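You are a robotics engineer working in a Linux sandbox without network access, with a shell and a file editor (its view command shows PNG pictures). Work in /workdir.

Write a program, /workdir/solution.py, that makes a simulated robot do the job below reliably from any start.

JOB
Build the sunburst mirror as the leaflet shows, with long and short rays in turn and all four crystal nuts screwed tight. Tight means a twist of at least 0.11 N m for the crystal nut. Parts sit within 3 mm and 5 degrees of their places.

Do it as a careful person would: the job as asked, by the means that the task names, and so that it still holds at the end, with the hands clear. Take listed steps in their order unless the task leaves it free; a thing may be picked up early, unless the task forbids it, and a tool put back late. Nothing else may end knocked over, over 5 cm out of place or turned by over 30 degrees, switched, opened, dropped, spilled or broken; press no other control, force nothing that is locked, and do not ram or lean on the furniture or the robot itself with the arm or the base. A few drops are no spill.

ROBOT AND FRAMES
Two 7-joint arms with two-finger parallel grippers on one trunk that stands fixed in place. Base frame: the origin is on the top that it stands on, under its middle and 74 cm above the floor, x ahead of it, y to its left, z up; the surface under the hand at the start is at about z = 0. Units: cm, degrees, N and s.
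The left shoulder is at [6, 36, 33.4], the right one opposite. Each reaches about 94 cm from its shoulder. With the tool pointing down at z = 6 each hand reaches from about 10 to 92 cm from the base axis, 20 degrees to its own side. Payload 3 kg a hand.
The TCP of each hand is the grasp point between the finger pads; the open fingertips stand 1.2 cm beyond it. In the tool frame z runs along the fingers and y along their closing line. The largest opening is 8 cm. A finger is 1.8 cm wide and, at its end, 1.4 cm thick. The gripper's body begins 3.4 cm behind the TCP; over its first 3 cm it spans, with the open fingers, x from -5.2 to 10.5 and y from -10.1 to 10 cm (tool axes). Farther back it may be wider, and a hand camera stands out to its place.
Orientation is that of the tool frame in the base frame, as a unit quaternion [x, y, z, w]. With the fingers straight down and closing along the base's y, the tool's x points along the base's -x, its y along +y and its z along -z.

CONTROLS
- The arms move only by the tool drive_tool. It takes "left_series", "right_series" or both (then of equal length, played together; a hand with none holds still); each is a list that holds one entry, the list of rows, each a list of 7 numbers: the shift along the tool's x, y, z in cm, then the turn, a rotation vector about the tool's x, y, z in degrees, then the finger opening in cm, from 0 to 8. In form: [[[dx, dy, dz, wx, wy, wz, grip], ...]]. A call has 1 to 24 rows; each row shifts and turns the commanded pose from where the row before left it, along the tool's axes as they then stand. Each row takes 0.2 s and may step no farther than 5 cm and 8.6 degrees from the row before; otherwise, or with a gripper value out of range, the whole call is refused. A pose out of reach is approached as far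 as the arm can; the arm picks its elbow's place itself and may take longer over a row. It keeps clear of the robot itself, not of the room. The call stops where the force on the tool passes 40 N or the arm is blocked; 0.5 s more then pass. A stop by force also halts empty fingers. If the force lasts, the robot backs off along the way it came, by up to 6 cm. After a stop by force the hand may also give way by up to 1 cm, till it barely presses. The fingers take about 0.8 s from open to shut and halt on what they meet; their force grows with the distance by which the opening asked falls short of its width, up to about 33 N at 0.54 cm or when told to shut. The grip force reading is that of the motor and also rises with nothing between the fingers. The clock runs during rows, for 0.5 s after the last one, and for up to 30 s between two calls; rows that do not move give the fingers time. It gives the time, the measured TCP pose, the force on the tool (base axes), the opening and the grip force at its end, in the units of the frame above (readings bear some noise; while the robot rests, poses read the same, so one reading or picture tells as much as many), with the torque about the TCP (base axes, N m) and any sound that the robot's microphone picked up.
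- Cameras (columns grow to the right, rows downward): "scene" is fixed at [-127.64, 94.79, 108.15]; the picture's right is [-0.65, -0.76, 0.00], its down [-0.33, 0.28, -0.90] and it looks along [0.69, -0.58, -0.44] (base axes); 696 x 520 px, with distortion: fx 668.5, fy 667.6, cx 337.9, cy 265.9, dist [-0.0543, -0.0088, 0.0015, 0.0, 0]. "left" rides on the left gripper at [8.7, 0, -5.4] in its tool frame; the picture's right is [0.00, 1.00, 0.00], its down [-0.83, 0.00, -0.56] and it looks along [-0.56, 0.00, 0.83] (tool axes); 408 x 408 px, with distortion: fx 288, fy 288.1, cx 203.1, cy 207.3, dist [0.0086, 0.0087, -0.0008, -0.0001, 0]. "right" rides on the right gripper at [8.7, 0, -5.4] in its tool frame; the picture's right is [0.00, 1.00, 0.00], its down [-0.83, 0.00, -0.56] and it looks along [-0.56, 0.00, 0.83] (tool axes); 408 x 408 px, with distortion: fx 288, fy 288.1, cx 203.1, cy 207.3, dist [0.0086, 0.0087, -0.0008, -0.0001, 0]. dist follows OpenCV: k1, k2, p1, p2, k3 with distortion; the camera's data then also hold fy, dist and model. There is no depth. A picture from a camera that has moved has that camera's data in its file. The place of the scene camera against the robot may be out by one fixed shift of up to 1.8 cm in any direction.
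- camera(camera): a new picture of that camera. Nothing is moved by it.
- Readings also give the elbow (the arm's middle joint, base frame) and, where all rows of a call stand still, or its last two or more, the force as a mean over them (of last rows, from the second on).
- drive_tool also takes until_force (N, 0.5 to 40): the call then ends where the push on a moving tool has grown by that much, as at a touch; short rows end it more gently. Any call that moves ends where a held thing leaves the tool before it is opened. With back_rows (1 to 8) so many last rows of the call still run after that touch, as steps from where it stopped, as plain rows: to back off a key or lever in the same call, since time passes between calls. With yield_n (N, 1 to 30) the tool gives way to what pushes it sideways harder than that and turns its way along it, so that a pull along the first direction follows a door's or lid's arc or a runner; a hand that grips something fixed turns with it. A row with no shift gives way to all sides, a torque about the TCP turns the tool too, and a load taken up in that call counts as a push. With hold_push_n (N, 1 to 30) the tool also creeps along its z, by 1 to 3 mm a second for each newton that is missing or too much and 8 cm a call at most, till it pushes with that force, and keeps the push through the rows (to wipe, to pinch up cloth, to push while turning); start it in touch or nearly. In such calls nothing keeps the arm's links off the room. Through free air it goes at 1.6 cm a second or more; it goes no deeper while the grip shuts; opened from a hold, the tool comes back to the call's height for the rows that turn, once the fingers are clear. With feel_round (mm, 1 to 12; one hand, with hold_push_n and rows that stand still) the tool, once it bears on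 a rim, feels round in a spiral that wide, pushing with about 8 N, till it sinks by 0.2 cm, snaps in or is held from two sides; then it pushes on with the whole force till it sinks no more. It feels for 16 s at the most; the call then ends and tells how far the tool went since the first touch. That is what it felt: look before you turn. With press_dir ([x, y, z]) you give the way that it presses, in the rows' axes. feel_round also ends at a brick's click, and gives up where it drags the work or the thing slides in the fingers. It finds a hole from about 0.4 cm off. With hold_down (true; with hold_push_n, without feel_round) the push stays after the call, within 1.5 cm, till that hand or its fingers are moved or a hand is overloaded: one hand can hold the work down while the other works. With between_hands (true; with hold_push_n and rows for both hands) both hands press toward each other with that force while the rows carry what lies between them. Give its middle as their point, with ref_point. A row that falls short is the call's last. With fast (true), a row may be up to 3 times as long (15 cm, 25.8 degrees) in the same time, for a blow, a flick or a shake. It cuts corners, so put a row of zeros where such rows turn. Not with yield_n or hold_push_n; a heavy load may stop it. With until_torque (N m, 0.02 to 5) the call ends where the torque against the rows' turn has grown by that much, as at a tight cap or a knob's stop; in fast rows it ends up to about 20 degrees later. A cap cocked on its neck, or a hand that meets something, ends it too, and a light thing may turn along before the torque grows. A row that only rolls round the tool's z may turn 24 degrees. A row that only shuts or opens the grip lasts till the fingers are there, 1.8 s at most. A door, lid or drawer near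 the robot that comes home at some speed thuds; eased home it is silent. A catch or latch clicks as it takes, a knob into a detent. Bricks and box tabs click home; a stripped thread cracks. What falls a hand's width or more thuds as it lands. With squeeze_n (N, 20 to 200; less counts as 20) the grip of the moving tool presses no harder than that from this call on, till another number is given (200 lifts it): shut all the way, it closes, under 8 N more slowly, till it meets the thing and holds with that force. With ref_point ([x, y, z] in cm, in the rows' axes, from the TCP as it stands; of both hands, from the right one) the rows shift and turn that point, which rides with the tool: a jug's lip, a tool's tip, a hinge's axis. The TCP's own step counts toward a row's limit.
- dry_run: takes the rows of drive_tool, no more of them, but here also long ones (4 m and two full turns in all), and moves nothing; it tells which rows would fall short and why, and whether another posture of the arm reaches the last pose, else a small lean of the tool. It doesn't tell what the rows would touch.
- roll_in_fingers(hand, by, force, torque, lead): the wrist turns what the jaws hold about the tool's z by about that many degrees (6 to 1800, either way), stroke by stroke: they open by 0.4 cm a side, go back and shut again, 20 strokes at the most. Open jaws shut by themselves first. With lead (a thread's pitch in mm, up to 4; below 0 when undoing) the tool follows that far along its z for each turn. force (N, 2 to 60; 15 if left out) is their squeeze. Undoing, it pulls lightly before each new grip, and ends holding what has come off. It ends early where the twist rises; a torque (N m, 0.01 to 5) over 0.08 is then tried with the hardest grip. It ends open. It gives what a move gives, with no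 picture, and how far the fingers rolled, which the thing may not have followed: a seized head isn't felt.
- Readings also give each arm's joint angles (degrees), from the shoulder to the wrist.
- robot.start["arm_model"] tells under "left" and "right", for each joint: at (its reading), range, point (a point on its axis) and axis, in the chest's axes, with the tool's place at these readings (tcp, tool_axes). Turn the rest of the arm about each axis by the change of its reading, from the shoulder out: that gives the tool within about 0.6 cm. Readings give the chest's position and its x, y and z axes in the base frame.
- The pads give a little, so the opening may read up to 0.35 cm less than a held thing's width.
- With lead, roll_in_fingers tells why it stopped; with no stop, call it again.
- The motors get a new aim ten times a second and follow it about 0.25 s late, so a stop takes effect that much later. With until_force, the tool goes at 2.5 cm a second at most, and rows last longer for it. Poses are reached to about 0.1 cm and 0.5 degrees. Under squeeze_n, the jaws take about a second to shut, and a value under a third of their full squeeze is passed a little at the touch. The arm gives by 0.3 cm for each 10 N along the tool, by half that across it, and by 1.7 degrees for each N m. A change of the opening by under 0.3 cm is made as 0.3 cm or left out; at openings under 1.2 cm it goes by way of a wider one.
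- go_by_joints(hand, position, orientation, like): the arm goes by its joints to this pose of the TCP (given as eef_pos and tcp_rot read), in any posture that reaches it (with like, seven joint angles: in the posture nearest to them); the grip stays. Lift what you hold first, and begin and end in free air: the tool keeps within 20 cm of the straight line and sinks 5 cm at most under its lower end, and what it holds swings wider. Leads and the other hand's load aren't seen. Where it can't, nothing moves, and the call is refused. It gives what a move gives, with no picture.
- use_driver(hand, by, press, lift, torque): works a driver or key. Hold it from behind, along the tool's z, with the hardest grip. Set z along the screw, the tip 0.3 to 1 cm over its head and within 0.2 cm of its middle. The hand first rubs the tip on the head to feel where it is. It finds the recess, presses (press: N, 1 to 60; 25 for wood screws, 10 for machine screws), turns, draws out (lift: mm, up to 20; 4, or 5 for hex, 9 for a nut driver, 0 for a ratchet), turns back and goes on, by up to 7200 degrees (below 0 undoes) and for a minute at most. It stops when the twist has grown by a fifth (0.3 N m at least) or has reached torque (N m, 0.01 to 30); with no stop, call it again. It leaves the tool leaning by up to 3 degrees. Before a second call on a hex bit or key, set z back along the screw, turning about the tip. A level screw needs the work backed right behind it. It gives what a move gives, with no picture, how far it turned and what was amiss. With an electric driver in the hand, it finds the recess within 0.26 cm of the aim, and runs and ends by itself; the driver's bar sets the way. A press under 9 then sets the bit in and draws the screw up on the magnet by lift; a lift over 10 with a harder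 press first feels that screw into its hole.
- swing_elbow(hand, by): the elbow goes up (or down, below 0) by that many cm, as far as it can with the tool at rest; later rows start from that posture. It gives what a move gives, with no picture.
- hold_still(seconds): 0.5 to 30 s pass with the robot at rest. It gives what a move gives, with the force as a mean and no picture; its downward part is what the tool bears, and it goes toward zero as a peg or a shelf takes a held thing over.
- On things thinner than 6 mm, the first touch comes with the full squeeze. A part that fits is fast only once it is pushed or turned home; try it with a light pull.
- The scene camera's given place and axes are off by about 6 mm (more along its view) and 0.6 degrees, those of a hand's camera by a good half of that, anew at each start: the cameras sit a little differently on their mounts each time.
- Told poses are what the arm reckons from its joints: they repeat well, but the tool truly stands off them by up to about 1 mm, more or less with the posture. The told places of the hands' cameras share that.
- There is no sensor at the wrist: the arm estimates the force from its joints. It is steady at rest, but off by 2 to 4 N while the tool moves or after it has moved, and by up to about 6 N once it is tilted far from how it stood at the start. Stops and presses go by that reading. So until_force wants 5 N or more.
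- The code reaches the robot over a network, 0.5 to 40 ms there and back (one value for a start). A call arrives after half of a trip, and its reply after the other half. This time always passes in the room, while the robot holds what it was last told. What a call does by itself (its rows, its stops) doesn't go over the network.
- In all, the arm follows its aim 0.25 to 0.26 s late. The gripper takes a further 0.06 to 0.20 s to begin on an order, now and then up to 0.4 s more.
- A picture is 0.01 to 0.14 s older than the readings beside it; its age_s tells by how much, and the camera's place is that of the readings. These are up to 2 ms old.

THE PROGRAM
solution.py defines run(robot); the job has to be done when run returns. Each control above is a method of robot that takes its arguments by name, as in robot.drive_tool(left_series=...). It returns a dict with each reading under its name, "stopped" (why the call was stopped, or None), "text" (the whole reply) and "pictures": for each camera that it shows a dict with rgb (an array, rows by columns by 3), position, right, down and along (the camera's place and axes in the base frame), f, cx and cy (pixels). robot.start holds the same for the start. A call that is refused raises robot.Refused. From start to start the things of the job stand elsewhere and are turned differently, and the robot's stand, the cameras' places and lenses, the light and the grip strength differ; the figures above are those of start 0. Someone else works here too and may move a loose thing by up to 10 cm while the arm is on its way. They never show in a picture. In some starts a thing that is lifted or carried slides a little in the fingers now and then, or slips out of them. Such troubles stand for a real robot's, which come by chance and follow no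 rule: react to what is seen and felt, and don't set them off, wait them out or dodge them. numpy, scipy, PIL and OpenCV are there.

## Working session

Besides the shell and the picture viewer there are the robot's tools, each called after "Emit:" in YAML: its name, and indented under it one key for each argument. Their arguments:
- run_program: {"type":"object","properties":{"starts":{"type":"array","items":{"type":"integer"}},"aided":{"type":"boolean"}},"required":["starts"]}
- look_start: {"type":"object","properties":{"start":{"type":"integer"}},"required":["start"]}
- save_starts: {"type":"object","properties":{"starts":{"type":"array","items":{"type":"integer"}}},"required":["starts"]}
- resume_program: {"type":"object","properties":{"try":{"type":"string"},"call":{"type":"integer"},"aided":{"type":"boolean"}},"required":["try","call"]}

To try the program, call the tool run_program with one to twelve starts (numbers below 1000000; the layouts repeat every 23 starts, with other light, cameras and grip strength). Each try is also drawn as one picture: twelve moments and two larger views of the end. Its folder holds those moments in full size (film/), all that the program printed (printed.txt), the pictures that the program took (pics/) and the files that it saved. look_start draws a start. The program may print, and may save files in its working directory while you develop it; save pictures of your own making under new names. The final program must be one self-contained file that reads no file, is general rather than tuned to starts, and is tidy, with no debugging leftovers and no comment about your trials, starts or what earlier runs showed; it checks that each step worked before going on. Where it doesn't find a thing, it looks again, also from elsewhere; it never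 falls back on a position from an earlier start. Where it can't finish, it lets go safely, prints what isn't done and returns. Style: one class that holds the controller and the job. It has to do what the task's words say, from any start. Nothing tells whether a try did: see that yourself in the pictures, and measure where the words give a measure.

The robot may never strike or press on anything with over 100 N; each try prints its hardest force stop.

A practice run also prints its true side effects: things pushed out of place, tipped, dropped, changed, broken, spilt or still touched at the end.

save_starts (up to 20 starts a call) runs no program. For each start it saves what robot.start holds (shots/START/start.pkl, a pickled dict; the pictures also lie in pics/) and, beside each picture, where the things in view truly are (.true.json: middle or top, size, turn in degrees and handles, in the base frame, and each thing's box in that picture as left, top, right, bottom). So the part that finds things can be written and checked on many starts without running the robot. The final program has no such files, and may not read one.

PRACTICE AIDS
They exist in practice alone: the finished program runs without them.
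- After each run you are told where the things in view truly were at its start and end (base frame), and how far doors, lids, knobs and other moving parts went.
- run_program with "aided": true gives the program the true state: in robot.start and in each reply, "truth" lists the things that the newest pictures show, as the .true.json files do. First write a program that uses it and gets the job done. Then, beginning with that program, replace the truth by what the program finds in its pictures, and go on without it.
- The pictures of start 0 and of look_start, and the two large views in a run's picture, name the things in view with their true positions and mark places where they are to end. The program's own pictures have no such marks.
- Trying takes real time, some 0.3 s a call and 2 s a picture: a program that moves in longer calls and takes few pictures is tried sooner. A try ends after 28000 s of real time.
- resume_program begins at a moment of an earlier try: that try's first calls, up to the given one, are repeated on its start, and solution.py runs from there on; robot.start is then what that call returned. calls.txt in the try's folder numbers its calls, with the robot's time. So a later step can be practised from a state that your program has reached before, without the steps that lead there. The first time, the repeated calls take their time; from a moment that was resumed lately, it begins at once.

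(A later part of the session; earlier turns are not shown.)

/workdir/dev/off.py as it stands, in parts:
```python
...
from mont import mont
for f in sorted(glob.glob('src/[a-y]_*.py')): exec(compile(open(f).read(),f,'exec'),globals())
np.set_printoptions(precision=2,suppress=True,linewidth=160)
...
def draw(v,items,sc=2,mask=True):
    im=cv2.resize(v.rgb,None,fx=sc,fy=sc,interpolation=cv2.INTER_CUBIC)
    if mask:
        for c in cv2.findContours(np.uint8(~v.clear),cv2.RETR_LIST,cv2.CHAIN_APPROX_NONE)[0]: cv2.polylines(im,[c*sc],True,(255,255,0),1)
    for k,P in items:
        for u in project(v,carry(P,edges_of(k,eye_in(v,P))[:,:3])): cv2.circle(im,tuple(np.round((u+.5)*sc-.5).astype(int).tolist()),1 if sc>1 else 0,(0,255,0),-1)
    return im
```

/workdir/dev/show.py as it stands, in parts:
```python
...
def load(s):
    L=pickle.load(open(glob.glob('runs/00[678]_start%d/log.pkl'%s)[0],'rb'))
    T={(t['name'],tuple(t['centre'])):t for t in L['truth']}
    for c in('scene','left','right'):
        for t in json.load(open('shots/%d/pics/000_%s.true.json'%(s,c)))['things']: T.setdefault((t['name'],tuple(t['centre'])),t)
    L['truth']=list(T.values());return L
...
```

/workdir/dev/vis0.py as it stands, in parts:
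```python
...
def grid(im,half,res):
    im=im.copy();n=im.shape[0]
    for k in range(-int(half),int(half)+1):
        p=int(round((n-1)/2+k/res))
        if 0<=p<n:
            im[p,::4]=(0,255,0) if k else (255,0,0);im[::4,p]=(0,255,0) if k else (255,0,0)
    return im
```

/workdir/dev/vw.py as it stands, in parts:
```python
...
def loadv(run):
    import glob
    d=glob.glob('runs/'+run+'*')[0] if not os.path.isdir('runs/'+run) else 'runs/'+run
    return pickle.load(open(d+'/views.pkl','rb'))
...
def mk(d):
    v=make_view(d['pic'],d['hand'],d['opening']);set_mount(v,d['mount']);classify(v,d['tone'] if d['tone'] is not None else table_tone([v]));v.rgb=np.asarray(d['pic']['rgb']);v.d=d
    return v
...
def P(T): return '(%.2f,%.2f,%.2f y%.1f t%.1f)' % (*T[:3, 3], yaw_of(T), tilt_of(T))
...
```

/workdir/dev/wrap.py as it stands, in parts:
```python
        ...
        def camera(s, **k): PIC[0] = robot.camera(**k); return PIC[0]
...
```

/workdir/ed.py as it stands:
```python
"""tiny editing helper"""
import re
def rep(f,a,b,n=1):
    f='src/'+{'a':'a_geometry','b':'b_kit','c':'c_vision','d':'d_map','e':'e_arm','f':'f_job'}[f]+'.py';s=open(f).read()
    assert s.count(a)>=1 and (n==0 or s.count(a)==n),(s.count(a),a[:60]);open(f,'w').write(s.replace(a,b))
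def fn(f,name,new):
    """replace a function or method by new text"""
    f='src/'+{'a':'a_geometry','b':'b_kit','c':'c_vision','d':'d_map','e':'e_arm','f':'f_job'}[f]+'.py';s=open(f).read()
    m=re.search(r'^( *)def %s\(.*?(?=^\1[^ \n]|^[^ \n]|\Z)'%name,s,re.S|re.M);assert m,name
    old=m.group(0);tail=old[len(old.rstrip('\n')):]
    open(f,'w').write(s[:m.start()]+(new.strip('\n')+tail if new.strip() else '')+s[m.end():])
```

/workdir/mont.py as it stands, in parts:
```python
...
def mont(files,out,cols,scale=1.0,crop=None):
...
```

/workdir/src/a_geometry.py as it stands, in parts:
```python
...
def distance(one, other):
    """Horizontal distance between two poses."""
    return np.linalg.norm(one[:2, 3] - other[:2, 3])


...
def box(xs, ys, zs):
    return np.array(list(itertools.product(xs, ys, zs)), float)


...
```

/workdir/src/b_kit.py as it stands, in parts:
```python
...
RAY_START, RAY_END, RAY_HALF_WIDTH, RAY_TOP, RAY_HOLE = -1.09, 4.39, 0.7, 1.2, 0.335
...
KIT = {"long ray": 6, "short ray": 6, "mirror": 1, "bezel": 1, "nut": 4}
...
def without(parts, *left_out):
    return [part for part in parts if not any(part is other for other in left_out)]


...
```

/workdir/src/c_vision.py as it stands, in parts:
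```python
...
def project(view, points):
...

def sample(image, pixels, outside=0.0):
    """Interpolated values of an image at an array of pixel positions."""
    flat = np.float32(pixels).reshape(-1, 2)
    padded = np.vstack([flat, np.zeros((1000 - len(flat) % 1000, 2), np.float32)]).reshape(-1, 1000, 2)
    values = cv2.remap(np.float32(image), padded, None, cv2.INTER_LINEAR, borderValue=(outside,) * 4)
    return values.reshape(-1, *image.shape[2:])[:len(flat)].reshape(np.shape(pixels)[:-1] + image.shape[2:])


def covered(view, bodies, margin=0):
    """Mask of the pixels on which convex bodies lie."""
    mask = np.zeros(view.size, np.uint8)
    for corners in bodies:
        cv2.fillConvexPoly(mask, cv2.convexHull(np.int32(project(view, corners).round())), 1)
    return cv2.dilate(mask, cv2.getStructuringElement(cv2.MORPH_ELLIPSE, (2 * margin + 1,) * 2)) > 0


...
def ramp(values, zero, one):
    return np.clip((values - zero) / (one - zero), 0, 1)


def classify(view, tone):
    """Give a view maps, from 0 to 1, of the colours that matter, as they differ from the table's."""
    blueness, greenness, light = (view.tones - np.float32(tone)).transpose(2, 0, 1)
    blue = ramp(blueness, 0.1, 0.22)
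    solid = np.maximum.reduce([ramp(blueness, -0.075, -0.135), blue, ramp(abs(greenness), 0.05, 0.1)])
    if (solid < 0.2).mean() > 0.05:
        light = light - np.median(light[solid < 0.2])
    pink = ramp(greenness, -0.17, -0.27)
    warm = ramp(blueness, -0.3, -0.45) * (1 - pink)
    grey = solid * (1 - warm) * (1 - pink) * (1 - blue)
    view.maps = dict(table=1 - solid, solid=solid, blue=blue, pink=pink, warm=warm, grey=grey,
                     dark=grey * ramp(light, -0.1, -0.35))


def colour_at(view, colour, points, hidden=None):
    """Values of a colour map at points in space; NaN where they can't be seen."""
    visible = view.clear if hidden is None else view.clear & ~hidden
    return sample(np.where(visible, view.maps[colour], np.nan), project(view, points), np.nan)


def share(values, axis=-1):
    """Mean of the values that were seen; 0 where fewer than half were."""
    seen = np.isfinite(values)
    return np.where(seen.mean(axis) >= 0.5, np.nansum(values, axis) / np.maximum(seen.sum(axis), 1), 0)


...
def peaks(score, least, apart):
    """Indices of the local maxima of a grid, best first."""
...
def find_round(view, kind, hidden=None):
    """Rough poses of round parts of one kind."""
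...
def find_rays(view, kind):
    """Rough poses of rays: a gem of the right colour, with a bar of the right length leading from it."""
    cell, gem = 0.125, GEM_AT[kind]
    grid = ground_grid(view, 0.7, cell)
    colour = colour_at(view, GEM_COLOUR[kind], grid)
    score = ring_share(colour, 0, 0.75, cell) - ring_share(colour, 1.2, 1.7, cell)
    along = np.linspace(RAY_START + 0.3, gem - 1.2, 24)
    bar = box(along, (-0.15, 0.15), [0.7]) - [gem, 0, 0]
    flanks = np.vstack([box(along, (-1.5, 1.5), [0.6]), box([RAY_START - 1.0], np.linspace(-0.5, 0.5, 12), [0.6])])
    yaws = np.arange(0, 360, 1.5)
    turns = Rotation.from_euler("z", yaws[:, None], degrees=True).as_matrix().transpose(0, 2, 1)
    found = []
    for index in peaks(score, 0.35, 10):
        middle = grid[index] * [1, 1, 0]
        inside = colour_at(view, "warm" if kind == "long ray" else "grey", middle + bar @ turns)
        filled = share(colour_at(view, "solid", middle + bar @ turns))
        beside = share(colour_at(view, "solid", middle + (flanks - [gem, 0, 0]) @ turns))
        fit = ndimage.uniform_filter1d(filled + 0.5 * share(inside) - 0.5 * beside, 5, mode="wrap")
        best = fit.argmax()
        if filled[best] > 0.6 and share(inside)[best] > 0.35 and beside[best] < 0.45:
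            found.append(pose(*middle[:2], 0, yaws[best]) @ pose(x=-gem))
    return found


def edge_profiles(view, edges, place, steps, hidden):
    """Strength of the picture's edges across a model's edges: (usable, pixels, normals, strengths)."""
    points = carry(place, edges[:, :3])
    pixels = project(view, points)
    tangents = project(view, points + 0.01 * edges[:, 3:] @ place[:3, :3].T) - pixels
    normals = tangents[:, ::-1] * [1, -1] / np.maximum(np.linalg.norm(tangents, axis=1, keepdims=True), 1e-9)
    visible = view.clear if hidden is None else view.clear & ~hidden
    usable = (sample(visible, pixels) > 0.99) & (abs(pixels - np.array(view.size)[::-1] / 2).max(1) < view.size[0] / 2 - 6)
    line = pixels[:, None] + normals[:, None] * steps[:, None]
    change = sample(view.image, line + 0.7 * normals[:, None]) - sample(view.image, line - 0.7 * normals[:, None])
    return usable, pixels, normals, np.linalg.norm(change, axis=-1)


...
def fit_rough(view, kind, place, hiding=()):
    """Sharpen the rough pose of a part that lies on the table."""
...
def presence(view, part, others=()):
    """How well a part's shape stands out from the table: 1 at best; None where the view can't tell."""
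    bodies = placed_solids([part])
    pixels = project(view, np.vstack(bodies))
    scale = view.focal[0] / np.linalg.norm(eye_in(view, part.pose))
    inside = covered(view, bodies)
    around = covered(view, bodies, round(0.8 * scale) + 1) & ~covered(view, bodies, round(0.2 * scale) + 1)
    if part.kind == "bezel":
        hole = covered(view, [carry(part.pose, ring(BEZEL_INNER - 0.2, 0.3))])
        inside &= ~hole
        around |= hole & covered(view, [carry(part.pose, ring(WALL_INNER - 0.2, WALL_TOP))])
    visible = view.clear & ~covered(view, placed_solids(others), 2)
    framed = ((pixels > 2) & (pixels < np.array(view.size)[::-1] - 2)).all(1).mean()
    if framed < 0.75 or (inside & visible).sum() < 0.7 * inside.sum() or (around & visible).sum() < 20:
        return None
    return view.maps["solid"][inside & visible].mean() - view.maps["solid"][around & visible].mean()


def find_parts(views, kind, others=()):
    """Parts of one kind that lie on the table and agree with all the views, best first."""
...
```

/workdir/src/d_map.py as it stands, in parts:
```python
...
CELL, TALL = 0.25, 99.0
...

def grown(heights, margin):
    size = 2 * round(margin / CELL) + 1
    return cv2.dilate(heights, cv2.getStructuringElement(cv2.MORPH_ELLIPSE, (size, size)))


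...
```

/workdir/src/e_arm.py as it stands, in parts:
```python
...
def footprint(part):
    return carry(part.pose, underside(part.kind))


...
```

View /workdir/v/a.png

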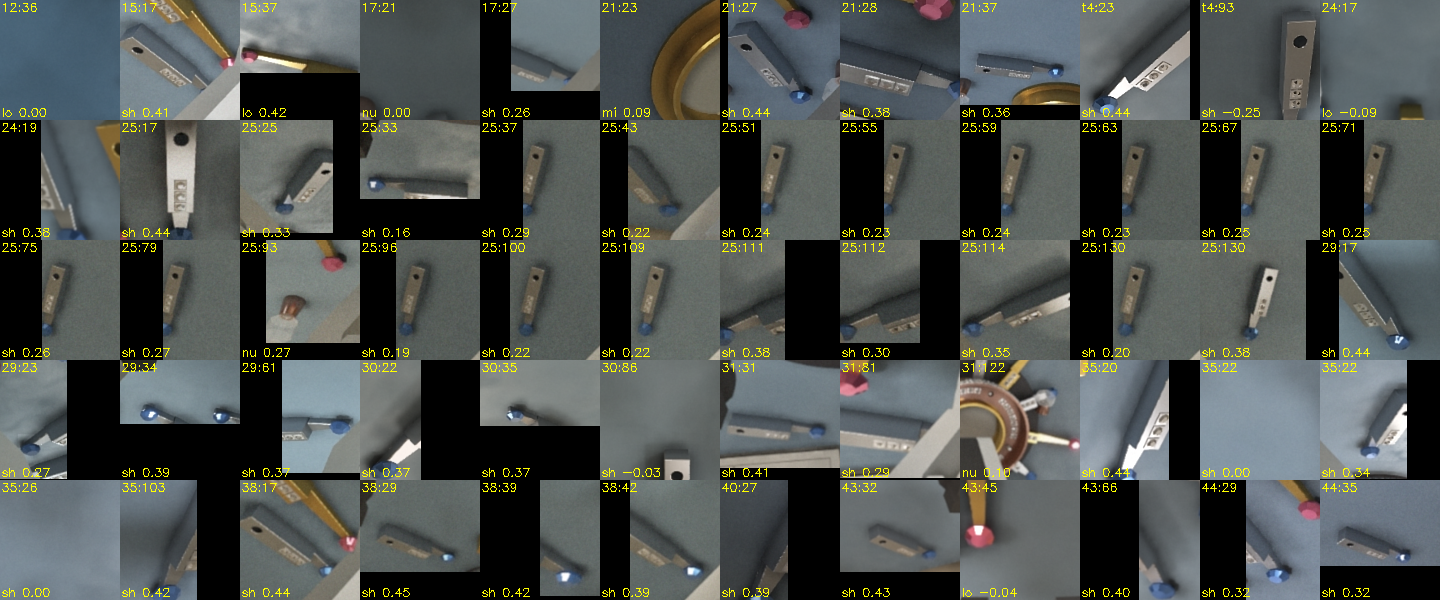

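```bash
cd /workdir && cat > /tmp/t.py <<'E'
import sys
sys.path.insert(0,'.')
__name__='x'
exec(open('dev/vw.py').read())
ims=[]
for run,i in (('016_start25',51),('016_start38',102),('016_start44',35),('016_start29',23),('016_start43',32),('016_start31',6),('016_start35',22),('016_start24',7)):
    v=mk(loadv(run)[i])
    g=np.linalg.norm(np.hypot(*np.gradient(cv2.GaussianBlur(v.image,(0,0),0.7),axis=(0,1))),axis=2)
    t=g[(v.maps['table']>.8)&v.clear];print(run,np.percentile(t,[50,90,97]).round(2))
    e=ramp(g,2.5*np.median(t)+1,3.5*np.median(t)+2.5)
    size=int(0.7*v.focal[0]/v.camera[2,3])*2+1
    c=cv2.morphologyEx(np.float32(e),cv2.MORPH_CLOSE,cv2.getStructuringElement(cv2.MORPH_ELLIPSE,(size,size)))
    ims+=[v.rgb,np.uint8(np.dstack([e,c,v.maps['solid']])*255)]
mont(ims,'v/a.png',4,.9)
E
python /tmp/t.py
```

```text
016_start25 [2.06 4.21 8.71]
016_start38 [1.49 2.46 3.87]
016_start44 [ 1.71  4.35 14.57]
016_start29 [1.3  2.88 5.21]
016_start43 [ 0.97  4.87 23.92]
016_start31 [ 1.41  5.01 12.08]
016_start35 [1.12 2.86 6.76]
016_start24 [ 0.95  4.89 10.15]
```

View /workdir/v/a.png

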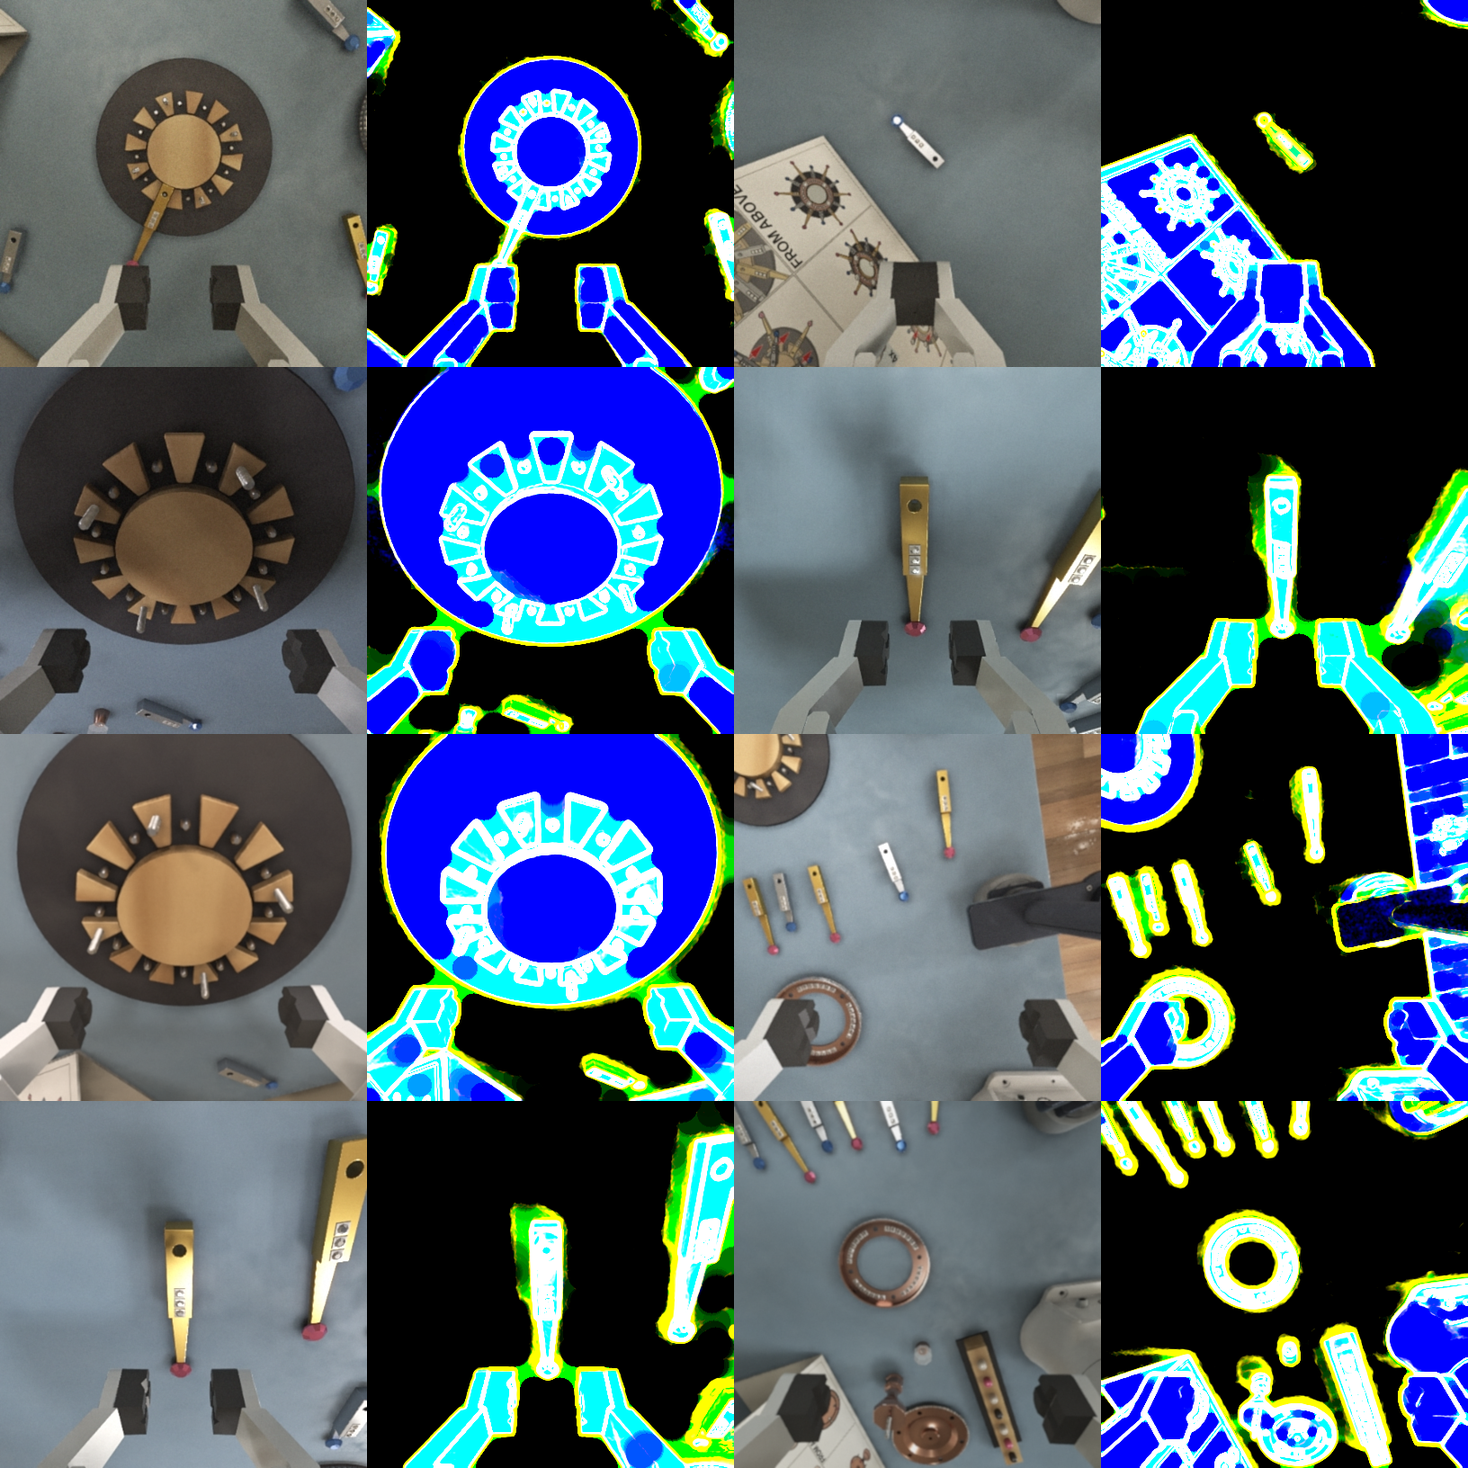

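```bash
cd /workdir && cp -r src /tmp/src_bak1 && cat > /tmp/e.py <<'E'
import sys;sys.path.insert(0,'.')
from ed import *
rep('c','''    view.maps = dict(table=1 - solid, solid=solid, blue=blue, pink=pink, warm=warm, grey=grey,
                     dark=grey * ramp(light, -0.1, -0.35))
''','''    slope = np.linalg.norm(np.hypot(*np.gradient(cv2.GaussianBlur(view.image, (0, 0), 0.7), axis=(0, 1))), axis=2)
    grain = np.percentile(slope, 35)
    outlined = cv2.morphologyEx(ramp(slope, 3 * grain + 2, 4 * grain + 5), cv2.MORPH_CLOSE,
                                disk(0.7 * view.focal[0] / view.camera[2, 3]))
    view.maps = dict(table=1 - solid, solid=solid, blue=blue, pink=pink, warm=warm, grey=grey,
                     dark=grey * ramp(light, -0.1, -0.35), filled=np.maximum(solid, cv2.erode(outlined, disk(2))))
''')
rep('c','''    """Give a view maps, from 0 to 1, of the colours that matter, as they differ from the table's."""
''','''    """Give a view maps, from 0 to 1, of the colours that matter, as they differ from the table's.

    Silver and crystal may mirror the table, so "filled" also takes in what is hemmed by sharp edges.
    """
''')
rep('c','''    return cv2.dilate(mask, cv2.getStructuringElement(cv2.MORPH_ELLIPSE, (2 * margin + 1,) * 2)) > 0
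''','''    return cv2.dilate(mask, disk(margin)) > 0
''')
rep('c','''def covered(view''','''def disk(radius):
    return cv2.getStructuringElement(cv2.MORPH_ELLIPSE, (2 * round(radius) + 1,) * 2)


def covered(view''')
fn('d','grown','''
def grown(heights, margin):
    return cv2.dilate(heights, disk(margin / CELL))
''')
rep('c','''    for index in peaks(score, 0.35, 10):
        middle = grid[index] * [1, 1, 0]
        inside = colour_at(view, "warm" if kind == "long ray" else "grey", middle + bar @ turns)
        filled = share(colour_at(view, "solid", middle + bar @ turns))
        beside = share(colour_at(view, "solid", middle + (flanks - [gem, 0, 0]) @ turns))
        fit = ndimage.uniform_filter1d(filled + 0.5 * share(inside) - 0.5 * beside, 5, mode="wrap")
        best = fit.argmax()
        if filled[best] > 0.6 and share(inside)[best] > 0.35 and beside[best] < 0.45:
''','''    for index in peaks(score, 0.25, 10):
        middle = grid[index] * [1, 1, 0]
        filled, solid, warm = (share(colour_at(view, colour, middle + bar @ turns)) for colour in ("filled", "solid", "warm"))
        beside, fringe = (share(colour_at(view, colour, middle + flanks @ turns)) for colour in ("solid", "filled"))
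        gold = warm if kind == "long ray" else -warm
        fit = filled + 0.25 * solid + 0.5 * gold - 0.25 * (beside + fringe)
        best = ndimage.uniform_filter1d(fit, 7, mode="wrap").argmax()
        if filled[best] > 0.7 and abs(warm[best] - (kind == "long ray")) < 0.65 and beside[best] < 0.45:
''')
rep('c','''box([RAY_START - 1.0], np.linspace(-0.5, 0.5, 12), [0.6])])
''','''box([RAY_START - 1.0], np.linspace(-0.5, 0.5, 12), [0.6])])
    flanks -= [gem, 0, 0]
''')
rep('c','''    return view.maps["solid"][inside & visible].mean() -''','''    return view.maps["filled"][inside & visible].mean() -''')
rep('c','''("nut": (2.1, ("solid", 0, 0.85, 0.7), ("grey", 0, 0.85, 0.3), ("table", 1.45, 2.0, 0.55)),'''[1:],'''"nut": (2.1, ("filled", 0, 0.85, 0.7), ("grey", 0, 0.85, 0.2), ("table", 1.45, 2.0, 0.55)),''')
E
python /tmp/e.py; cat > dev/reg.py <<'E'
"""single-view detection of the known loose parts: misses and false finds"""
import sys
args=sys.argv[1:];__name__='x'
exec(open('dev/vw.py').read())
if args[0]!='new':
    for f in sorted(glob.glob(args[0]+'/[a-y]_*.py')): exec(compile(open(f).read(),f,'exec'),globals())
miss=[];false=[];stat={}
def crop(v,p,run,i,txt):
    c=project(v,footprint(p).mean(0)).astype(int);im=np.pad(draw(v,[(p.kind,p.pose)] if txt[0]=='F' else [],1,False),((60,60),(60,60),(0,0)))
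    c=np.clip(c,0,407);im=im[c[1]:c[1]+120,c[0]:c[0]+120].copy()
    cv2.putText(im,'%s:%d'%(run[-2:],i),(1,11),0,.4,(255,255,0));cv2.putText(im,'%s %s'%(p.kind[:2],txt),(1,116),0,.4,(255,255,0));return im
for run in sorted(glob.glob('runs/'+args[1]+'*')):
    run=run[5:]
    try:V=loadv(run)
    except Exception: continue
    first=next((d for d in V if d['loose']),None)
    if not first: continue
    last=None
    for i,d in enumerate(V[:125]):
        if d['hand'][2,3]<15 or d['hand'][2,3]>40 or i<1: continue
        if last is not None and np.abs(d['hand']-last).max()<1: continue
        last=d['hand']
        if not d['loose'] and d['disc'] is None: d=dict(d,loose=first['loose'],disc=first['disc'],tone=first['tone'],mount=first['mount'])
        v=mk(d);disc=SimpleNamespace(kind='disc',pose=d['disc'])
        for p in d['fitted']: p.pose=d['disc']@p.seat
        for kind in KIT:
            mine=[p for p in d['loose'] if p.kind==kind];others=without(d['loose'],*mine)+[disc]+d['fitted']
            found=[p for p in find_parts([v],kind,others) if p.quality+p.score>1.5]
            for p in mine:
                if presence(v,p,without(d['loose'],p)+[disc]+d['fitted']) is None: continue
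                px=project(v,footprint(p))
                if px.min()<8 or px.max()>400: continue
                ok=any(distance(p.pose,f.pose)<.8 for f in found);stat.setdefault(kind,[]).append(ok)
                if not ok: miss.append(crop(v,p,run,i,'miss'))
            for f in found:
                if all(distance(p.pose,f.pose)>.8 for p in mine): false.append(crop(v,f,run,i,'F%.2f %.2f'%(f.quality,f.score)))
print({k:(len(s),len(s)-sum(s)) for k,s in stat.items()},len(false))
mont((miss[:84]+false)[:144],'v/%s.png'%('a' if args[0]=='new' else 'b'),12,1)
E
export OMP_NUM_THREADS=1 OPENBLAS_NUM_THREADS=1; (python dev/reg.py /tmp/src_bak1 016 > /tmp/o1 2>&1 &) ; time python dev/reg.py new 016; sleep 20; cat /tmp/o1
```

```text
{'long ray': (196, 22), 'short ray': (267, 3), 'nut': (169, 13), 'mirror': (37, 0), 'bezel': (31, 0)} 61
{'long ray': (196, 25), 'short ray': (267, 12), 'nut': (169, 20), 'mirror': (37, 0), 'bezel': (31, 0)} 42
real	4m12.707s
user	4m7.263s
sys	0m3.059s
```

View /workdir/v/a.png

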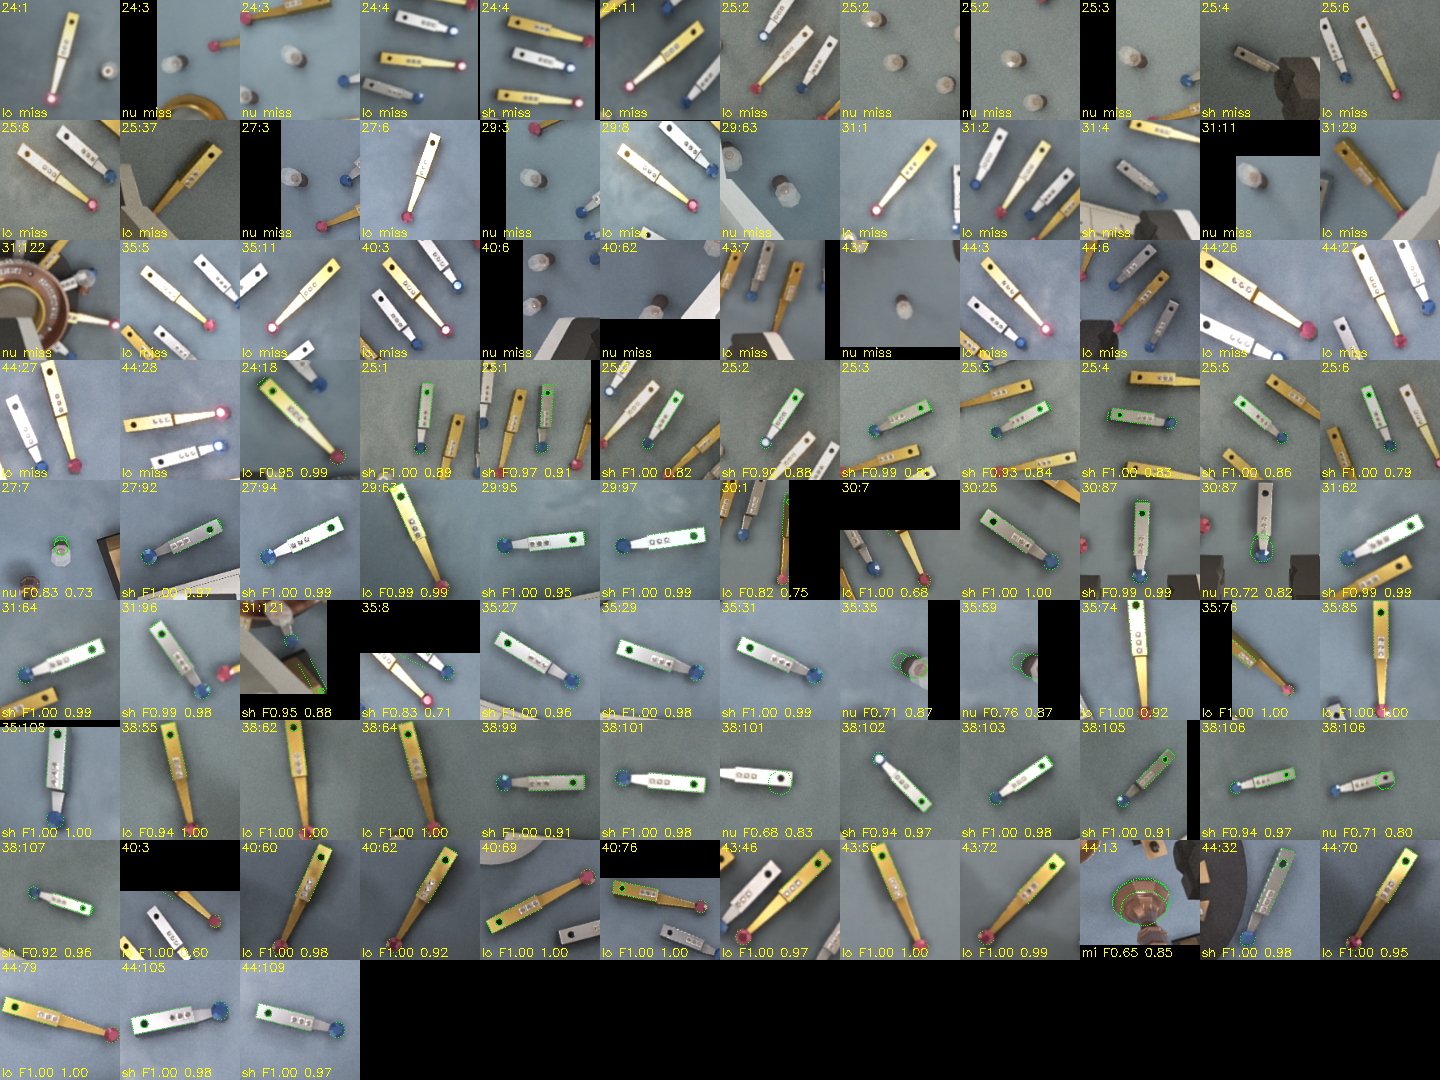

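```bash
cd /workdir && cat > /tmp/e.py <<'E'
import sys;sys.path.insert(0,'.')
from ed import *
rep('c','''abs(warm[best] - (kind == "long ray")) < 0.65 and beside''','''gold[best] > -0.4 and beside''')
rep('c','''    pixels = project(view, np.vstack(bodies))
    scale =''','''    scale =''')
rep('c','''    framed = ((pixels > 2) & (pixels < np.array(view.size)[::-1] - 2)).all(1).mean()
    if framed < 0.75 or''','''    framed = min(in_frame(view, project(view, points), 2).mean() for points in (np.vstack(bodies), footprint(part)))
    if framed < 0.8 or''')
rep('c','''(abs(pixels - np.array(view.size)[::-1] / 2).max(1) < view.size[0] / 2 - 6)''','''in_frame(view, pixels, 6)''')
rep('c','''def sample(image''','''def in_frame(view, pixels, margin):
    return ((pixels > margin) & (pixels < np.array(view.size)[::-1] - margin)).all(-1)


def sample(image''')
E
python /tmp/e.py; python - <<'E'
import json,glob
seen={}
for f in glob.glob('/workdir/shots/*/pics/*.true.json')+glob.glob('/workdir/shots/*/*.true.json'):
    d=json.load(open(f)); L=d if isinstance(d,list) else d.get('things',d)
    for t in L:
        seen.setdefault(t['name'],[]).append(t)
for k,v in seen.items(): print(k,len(v),v[0].get('size'), [tuple(t['centre'][:2]) for t in v[:12]] if 'fin' in k or 'knob' in k else '')
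E
cat > /tmp/t.py <<'E'
import sys
sys.path.insert(0,'.')
__name__='x'
exec(open('dev/vw.py').read())
ims=[]
for run,i in (('016_start27',7),('016_start24',7),('016_start38',110),('016_start25',2),('016_start24',3),('016_start43',7),('016_start29',63)):
    V=loadv(run);d=V[i];first=next(d for d in V if d['loose'])
    if d['disc'] is None: d=dict(d,tone=first['tone'],mount=first['mount'])
    v=mk(d)
    for p in find_round(v,'nut'):
        f=fit_rough(v,'nut',p);s=presence(v,SimpleNamespace(kind='nut',pose=f.pose))
        print(run,i,P(p),round(f.quality,2),s)
        c=np.clip(project(v,p[:3,3]+[0,0,1.5]).astype(int),30,377)
        ims.append(draw(v,[('nut',f.pose)],4,False)[(c[1]-30)*4:(c[1]+30)*4,(c[0]-30)*4:(c[0]+30)*4])
mont(ims,'v/a.png',6,1)
E
python /tmp/t.py
```

```text
backing disc 69 [20.4, 20.4, 3.4] 
long gold ray 390 [11.8, 1.5, 1.2] 
short silver ray 393 [8.8, 1.5, 1.2] 
gold-rimmed mirror 69 [10.7, 10.7, 1.6] 
copper bezel 66 [14.4, 14.4, 1.6] 
crystal nut 114 [2.2, 2.2, 3.1] 
sunburst leaflet 3 [42.0, 19.3, 26.5] 
016_start27 7 (29.51,28.94,0.00 y0.0 t0.0) 0.83 0.73043036
016_start27 7 (30.26,31.19,0.00 y0.0 t0.0) 0.74 0.7218648
016_start27 7 (3.13,3.19,0.00 y0.0 t0.0) 0.46 0.47193018
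016_start27 7 (47.13,29.07,0.00 y0.0 t0.0) 0.51 0.45353985
016_start27 7 (-2.37,3.94,0.00 y0.0 t0.0) 0.53 0.5910359
016_start27 7 (0.63,4.19,0.00 y0.0 t0.0) 0.62 0.5605293
016_start27 7 (4.88,0.44,0.00 y0.0 t0.0) 0.41 None
016_start27 7 (47.26,30.82,0.00 y0.0 t0.0) 0.62 None
016_start27 7 (60.38,25.07,0.00 y0.0 t0.0) 0.47 None
016_start27 7 (46.76,27.32,0.00 y0.0 t0.0) 0.56 None
016_start27 7 (7.13,26.07,0.00 y0.0 t0.0) 0.71 0.3586468
016_start27 7 (23.13,30.82,0.00 y0.0 t0.0) 0.58 0.5424485
016_start27 7 (18.88,30.57,0.00 y0.0 t0.0) 0.55 0.56926703
016_start27 7 (4.88,2.19,0.00 y0.0 t0.0) 0.47 0.27151012
016_start27 7 (35.76,33.69,0.00 y0.0 t0.0) 0.72 0.508491
016_start27 7 (28.38,-3.56,0.00 y0.0 t0.0) 0.44 0.5986579
016_start27 7 (36.76,0.57,0.00 y0.0 t0.0) 0.51 0.5124498
016_start27 7 (28.51,-6.81,0.00 y0.0 t0.0) 0.36 0.54459995
016_start27 7 (46.38,54.57,0.00 y0.0 t0.0) 0.64 None
016_start27 7 (31.51,41.32,0.00 y0.0 t0.0) 0.34 0.19301882
016_start27 7 (29.76,42.44,0.00 y0.0 t0.0) 0.33 0.18180865
016_start27 7 (33.63,40.57,0.00 y0.0 t0.0) 0.32 0.10242155
016_start27 7 (46.13,40.57,0.00 y0.0 t0.0) 0.45 0.23035508
016_start27 7 (36.38,-5.93,0.00 y0.0 t0.0) 0.55 0.5621857
016_start27 7 (44.26,41.32,0.00 y0.0 t0.0) 0.44 0.24640983
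016_start27 7 (28.26,44.19,0.00 y0.0 t0.0) 0.34 0.2875488
016_start27 7 (37.51,32.94,0.00 y0.0 t0.0) 0.61 0.2779326
016_start27 7 (46.01,42.57,0.00 y0.0 t0.0) 0.4 0.41045988
016_start27 7 (24.01,53.57,0.00 y0.0 t0.0) 0.6 0.39478183
016_start27 7 (5.38,25.44,0.00 y0.0 t0.0) 0.6 0.22118646
016_start24 7 (47.05,25.38,0.00 y0.0 t0.0) 0.37 None
016_start24 7 (21.93,-4.87,0.00 y0.0 t0.0) 0.46 0.6081865
016_start24 7 (31.43,-8.12,0.00 y0.0 t0.0) 0.66 0.6487439
016_start24 7 (41.18,-10.50,0.00 y0.0 t0.0) 0.78 None
016_start24 7 (29.30,29.13,0.00 y0.0 t0.0) 0.61 0.70078826
016_start24 7 (-1.95,3.88,0.00 y0.0 t0.0) 0.45 0.62917024
016_start24 7 (4.93,0.25,0.00 y0.0 t0.0) 0.36 None
016_start24 7 (41.05,-8.75,0.00 y0.0 t0.0) 0.65 0.6157301
016_start24 7 (3.05,3.00,0.00 y0.0 t0.0) 0.48 0.52812195
016_start24 7 (47.05,29.25,0.00 y0.0 t0.0) 0.4 0.33195907
016_start24 7 (27.43,-6.75,0.00 y0.0 t0.0) 0.27 0.39795047
016_start24 7 (0.05,4.00,0.00 y0.0 t0.0) 0.46 0.55821073
016_start24 7 (29.93,31.13,0.00 y0.0 t0.0) 0.64 0.70029545
016_start24 7 (47.05,31.00,0.00 y0.0 t0.0) 0.45 None
016_start24 7 (21.80,-3.12,0.00 y0.0 t0.0) 0.8 0.49579468
016_start24 7 (31.18,-6.37,0.00 y0.0 t0.0) 0.66 0.4577182
016_start24 7 (58.43,25.38,0.00 y0.0 t0.0) 0.36 None
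016_start24 7 (40.68,-7.00,0.00 y0.0 t0.0) 0.37 0.42847884
016_start24 7 (27.43,-5.00,0.00 y0.0 t0.0) 0.12 0.43313262
016_start24 7 (46.68,32.75,0.00 y0.0 t0.0) 0.37 0.25790742
016_start24 7 (22.93,30.88,0.00 y0.0 t0.0) 0.45 0.50170124
016_start24 7 (46.68,27.50,0.00 y0.0 t0.0) 0.33 None
016_start24 7 (4.80,2.00,0.00 y0.0 t0.0) 0.2 0.2210336
016_start24 7 (6.80,25.88,0.00 y0.0 t0.0) 0.41 0.3231546
016_start24 7 (18.68,30.75,0.00 y0.0 t0.0) 0.43 0.5735322
016_start24 7 (35.55,33.75,0.00 y0.0 t0.0) 0.52 0.45039615
016_start24 7 (27.30,-3.00,0.00 y0.0 t0.0) 0.38 0.57514465
016_start24 7 (35.05,-1.50,0.00 y0.0 t0.0) 0.29 0.49543485
016_start24 7 (48.80,24.63,0.00 y0.0 t0.0) 0.42 None
016_start24 7 (17.18,-1.37,0.00 y0.0 t0.0) 0.3 0.5680766
016_start38 110 (29.47,29.38,0.00 y0.0 t0.0) 0.66 0.7419983
016_start38 110 (5.09,0.75,0.00 y0.0 t0.0) 0.53 0.44374198
016_start38 110 (3.22,3.00,0.00 y0.0 t0.0) 0.45 0.5123569
016_start38 110 (0.84,4.00,0.00 y0.0 t0.0) 0.7 0.5458916
016_start38 110 (-2.03,3.88,0.00 y0.0 t0.0) 0.66 0.5589546
016_start38 110 (47.34,25.38,0.00 y0.0 t0.0) 0.43 0.25528592
016_start38 110 (20.47,-4.00,0.00 y0.0 t0.0) 0.61 0.4251764
016_start38 110 (7.09,26.00,0.00 y0.0 t0.0) 0.53 0.34755173
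016_start38 110 (18.72,30.75,0.00 y0.0 t0.0) 0.53 0.39683282
016_start38 110 (22.97,30.75,0.00 y0.0 t0.0) 0.47 0.40170413
016_start38 110 (12.09,20.63,0.00 y0.0 t0.0) 0.41 0.46498382
016_start38 110 (33.72,8.38,0.00 y0.0 t0.0) 0.52 0.4908365
016_start38 110 (26.47,25.25,0.00 y0.0 t0.0) 0.62 0.47283906
016_start38 110 (12.84,12.63,0.00 y0.0 t0.0) 0.57 0.52301717
016_start38 110 (34.47,0.75,0.00 y0.0 t0.0) 0.63 0.53932184
016_start38 110 (37.34,15.38,0.00 y0.0 t0.0) 0.54 0.51367354
016_start38 110 (9.09,6.13,0.00 y0.0 t0.0) 0.53 0.52013445
016_start38 110 (30.34,18.50,0.00 y0.0 t0.0) 0.58 0.3787872
016_start38 110 (26.72,0.50,0.00 y0.0 t0.0) 0.65 0.41640314
016_start38 110 (11.72,6.75,0.00 y0.0 t0.0) 0.53 0.5822158
016_start38 110 (20.72,-2.25,0.00 y0.0 t0.0) 0.57 0.50453174
016_start38 110 (34.97,14.38,0.00 y0.0 t0.0) 0.45 0.535272
016_start38 110 (25.84,22.75,0.00 y0.0 t0.0) 0.44 0.4368323
016_start38 110 (13.84,19.13,0.00 y0.0 t0.0) 0.38 0.44724548
016_start38 110 (13.09,37.25,0.00 y0.0 t0.0) 0.43 0.17731139
016_start38 110 (32.72,2.13,0.00 y0.0 t0.0) 0.39 0.3967297
016_start38 110 (50.34,24.13,0.00 y0.0 t0.0) 0.32 0.07400882
016_start38 110 (2.84,25.88,0.00 y0.0 t0.0) 0.36 0.041819394
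016_start25 2 (18.96,-64.24,0.00 y0.0 t0.0) 0.91 0.7745162
016_start25 2 (21.46,-70.87,0.00 y0.0 t0.0) 0.96 0.7915491
016_start25 2 (14.84,-72.87,0.00 y0.0 t0.0) 0.56 0.7576602
016_start25 2 (9.46,-70.37,0.00 y0.0 t0.0) 0.73 0.72527254
016_start25 2 (40.71,-54.12,0.00 y0.0 t0.0) 0.51 0.45368236
016_start25 2 (26.71,-62.12,0.00 y0.0 t0.0) 0.5 0.5403972
016_start25 2 (40.71,-55.87,0.00 y0.0 t0.0) 0.62 0.39679566
016_start25 2 (40.71,-57.62,0.00 y0.0 t0.0) 0.66 0.33995718
016_start25 2 (45.34,-40.74,0.00 y0.0 t0.0) 0.52 None
016_start25 2 (47.34,-63.37,0.00 y0.0 t0.0) 0.49 0.3891085
016_start25 2 (27.09,-59.24,0.00 y0.0 t0.0) 0.59 0.5407852
016_start25 2 (26.59,-54.87,0.00 y0.0 t0.0) 0.68 0.52508175
016_start25 2 (49.71,-63.74,0.00 y0.0 t0.0) 0.54 0.31880996
016_start25 2 (27.96,-57.49,0.00 y0.0 t0.0) 0.65 0.2190893
016_start25 2 (30.71,-57.62,0.00 y0.0 t0.0) 0.65 0.63334954
016_start25 2 (22.09,-52.37,0.00 y0.0 t0.0) 0.7 0.682931
016_start25 2 (25.71,-56.62,0.00 y0.0 t0.0) 0.55 0.36749327
016_start25 2 (26.59,-65.12,0.00 y0.0 t0.0) 0.75 0.5645139
016_start25 2 (36.09,-62.37,0.00 y0.0 t0.0) 0.57 0.48565954
016_start25 2 (6.84,-62.24,0.00 y0.0 t0.0) 0.48 0.46552828
016_start25 2 (40.46,-59.37,0.00 y0.0 t0.0) 0.54 0.27669522
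016_start25 2 (22.71,-55.74,0.00 y0.0 t0.0) 0.7 0.73287827
016_start25 2 (8.71,-56.24,0.00 y0.0 t0.0) 0.69 0.44518653
016_start25 2 (37.09,-55.87,0.00 y0.0 t0.0) 0.59 0.43505043
016_start25 2 (7.59,-60.49,0.00 y0.0 t0.0) 0.46 0.31888238
016_start25 2 (36.34,-60.24,0.00 y0.0 t0.0) 0.48 0.3650676
016_start25 2 (29.46,-54.87,0.00 y0.0 t0.0) 0.52 0.36044502
016_start24 3 (22.19,-67.06,0.00 y0.0 t0.0) 0.67 0.82253003
016_start24 3 (19.44,-59.56,0.00 y0.0 t0.0) 0.61 0.8507784
016_start24 3 (36.82,-71.06,0.00 y0.0 t0.0) 0.59 0.7669539
016_start24 3 (32.69,-50.06,0.00 y0.0 t0.0) 0.7 0.6279408
016_start24 3 (23.82,-48.19,0.00 y0.0 t0.0) 0.6 0.5743063
016_start24 3 (41.32,-54.94,0.00 y0.0 t0.0) 0.7 0.57065636
016_start24 3 (32.69,-53.81,0.00 y0.0 t0.0) 0.6 0.5654249
016_start24 3 (23.69,-51.31,0.00 y0.0 t0.0) 0.43 0.49990386
016_start24 3 (32.69,-51.81,0.00 y0.0 t0.0) 0.68 0.5006746
016_start24 3 (41.82,-58.81,0.00 y0.0 t0.0) 0.52 0.5106765
016_start24 3 (41.57,-56.69,0.00 y0.0 t0.0) 0.78 0.50640273
016_start24 3 (45.07,-54.06,0.00 y0.0 t0.0) 0.45 0.41292754
016_start24 3 (24.07,-53.06,0.00 y0.0 t0.0) 0.58 0.43627974
016_start24 3 (35.94,-65.56,0.00 y0.0 t0.0) 0.32 0.5131041
016_start24 3 (27.82,-64.56,0.00 y0.0 t0.0) 0.41 0.52705693
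016_start24 3 (13.57,-63.94,0.00 y0.0 t0.0) 0.53 None
016_start24 3 (32.94,-55.56,0.00 y0.0 t0.0) 0.5 0.5108397
016_start24 3 (29.44,-54.69,0.00 y0.0 t0.0) 0.32 0.44022924
016_start24 3 (13.57,-57.81,0.00 y0.0 t0.0) 0.47 0.48811394
016_start24 3 (41.94,-60.81,0.00 y0.0 t0.0) 0.45 0.5769839
016_start24 3 (36.69,-59.56,0.00 y0.0 t0.0) 0.5 0.49316403
016_start24 3 (28.44,-58.44,0.00 y0.0 t0.0) 0.49 0.41493785
016_start24 3 (36.57,-55.44,0.00 y0.0 t0.0) 0.38 0.41522697
016_start24 3 (28.32,-61.69,0.00 y0.0 t0.0) 0.37 0.4855419
016_start24 3 (36.32,-62.56,0.00 y0.0 t0.0) 0.41 0.35372326
016_start24 3 (14.57,-53.81,0.00 y0.0 t0.0) 0.39 0.37709498
016_start24 3 (13.82,-61.56,0.00 y0.0 t0.0) 0.25 0.422004
016_start24 3 (36.69,-72.81,0.00 y0.0 t0.0) 0.67 0.7259271
016_start43 7 (17.14,-5.60,0.00 y0.0 t0.0) 0.84 0.9747909
016_start43 7 (22.39,-7.35,0.00 y0.0 t0.0) 0.94 0.943284
016_start43 7 (18.26,-11.85,0.00 y0.0 t0.0) 0.96 0.94524145
016_start43 7 (26.39,-19.85,0.00 y0.0 t0.0) 0.52 0.71239024
016_start43 7 (32.39,6.52,0.00 y0.0 t0.0) 0.49 0.59702504
016_start43 7 (3.51,2.90,0.00 y0.0 t0.0) 0.67 0.7153171
016_start43 7 (22.39,8.02,0.00 y0.0 t0.0) 0.66 0.6472943
016_start43 7 (32.39,2.77,0.00 y0.0 t0.0) 0.55 0.44404012
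016_start43 7 (22.64,4.02,0.00 y0.0 t0.0) 0.53 0.5992886
016_start43 7 (32.39,4.77,0.00 y0.0 t0.0) 0.53 0.5062518
016_start43 7 (22.64,5.77,0.00 y0.0 t0.0) 0.54 0.5637317
016_start43 7 (1.64,4.02,0.00 y0.0 t0.0) 0.54 0.53398585
016_start43 7 (10.51,-29.10,0.00 y0.0 t0.0) 0.35 None
016_start43 7 (-2.11,3.90,0.00 y0.0 t0.0) 0.67 0.5421191
016_start43 7 (12.01,6.15,0.00 y0.0 t0.0) 0.41 0.5840117
016_start43 7 (-0.99,-4.85,0.00 y0.0 t0.0) 0.2 0.33662495
016_start43 7 (-3.86,2.77,0.00 y0.0 t0.0) 0.56 0.640478
016_start43 7 (-10.61,-0.35,0.00 y0.0 t0.0) 0.26 0.14418206
016_start43 7 (-0.11,4.52,0.00 y0.0 t0.0) 0.51 0.39737386
016_start43 7 (7.14,-25.35,0.00 y0.0 t0.0) 0.39 0.22012794
016_start43 7 (0.76,-4.73,0.00 y0.0 t0.0) 0.25 0.27615094
016_start43 7 (22.76,2.27,0.00 y0.0 t0.0) 0.6 0.7384185
016_start43 7 (-0.36,2.27,0.00 y0.0 t0.0) 0.41 0.43265447
016_start43 7 (8.76,-3.48,0.00 y0.0 t0.0) 0.37 0.5620717
016_start43 7 (32.14,1.02,0.00 y0.0 t0.0) 0.42 0.27514446
016_start43 7 (27.01,-4.98,0.00 y0.0 t0.0) 0.33 0.4615366
016_start43 7 (-6.61,-5.35,0.00 y0.0 t0.0) 0.25 0.29427975
016_start43 7 (36.39,-2.85,0.00 y0.0 t0.0) 0.28 None
016_start43 7 (-13.11,-0.85,0.00 y0.0 t0.0) 0.79 None
016_start43 7 (9.76,-1.10,0.00 y0.0 t0.0) 0.28 0.5032046
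016_start29 63 (22.39,-64.30,0.00 y0.0 t0.0) 0.53 0.74730396
016_start29 63 (23.02,-75.92,0.00 y0.0 t0.0) 0.33 None
016_start29 63 (13.52,-74.17,0.00 y0.0 t0.0) 0.6 0.79198146
016_start29 63 (6.64,-44.80,0.00 y0.0 t0.0) 0.42 0.5233598
016_start29 63 (-4.36,-43.80,0.00 y0.0 t0.0) 0.47 0.43651056
016_start29 63 (4.77,-55.30,0.00 y0.0 t0.0) 0.5 0.59092414
016_start29 63 (5.77,-58.05,0.00 y0.0 t0.0) 0.62 0.475258
```

View /workdir/v/a.png

```text
read_image /workdir/v/a.png failed: ret.returncode=1, ret.stderr=b'convert: the picture is 1440x7200 pixels; each side may be at most 4096\n'
```

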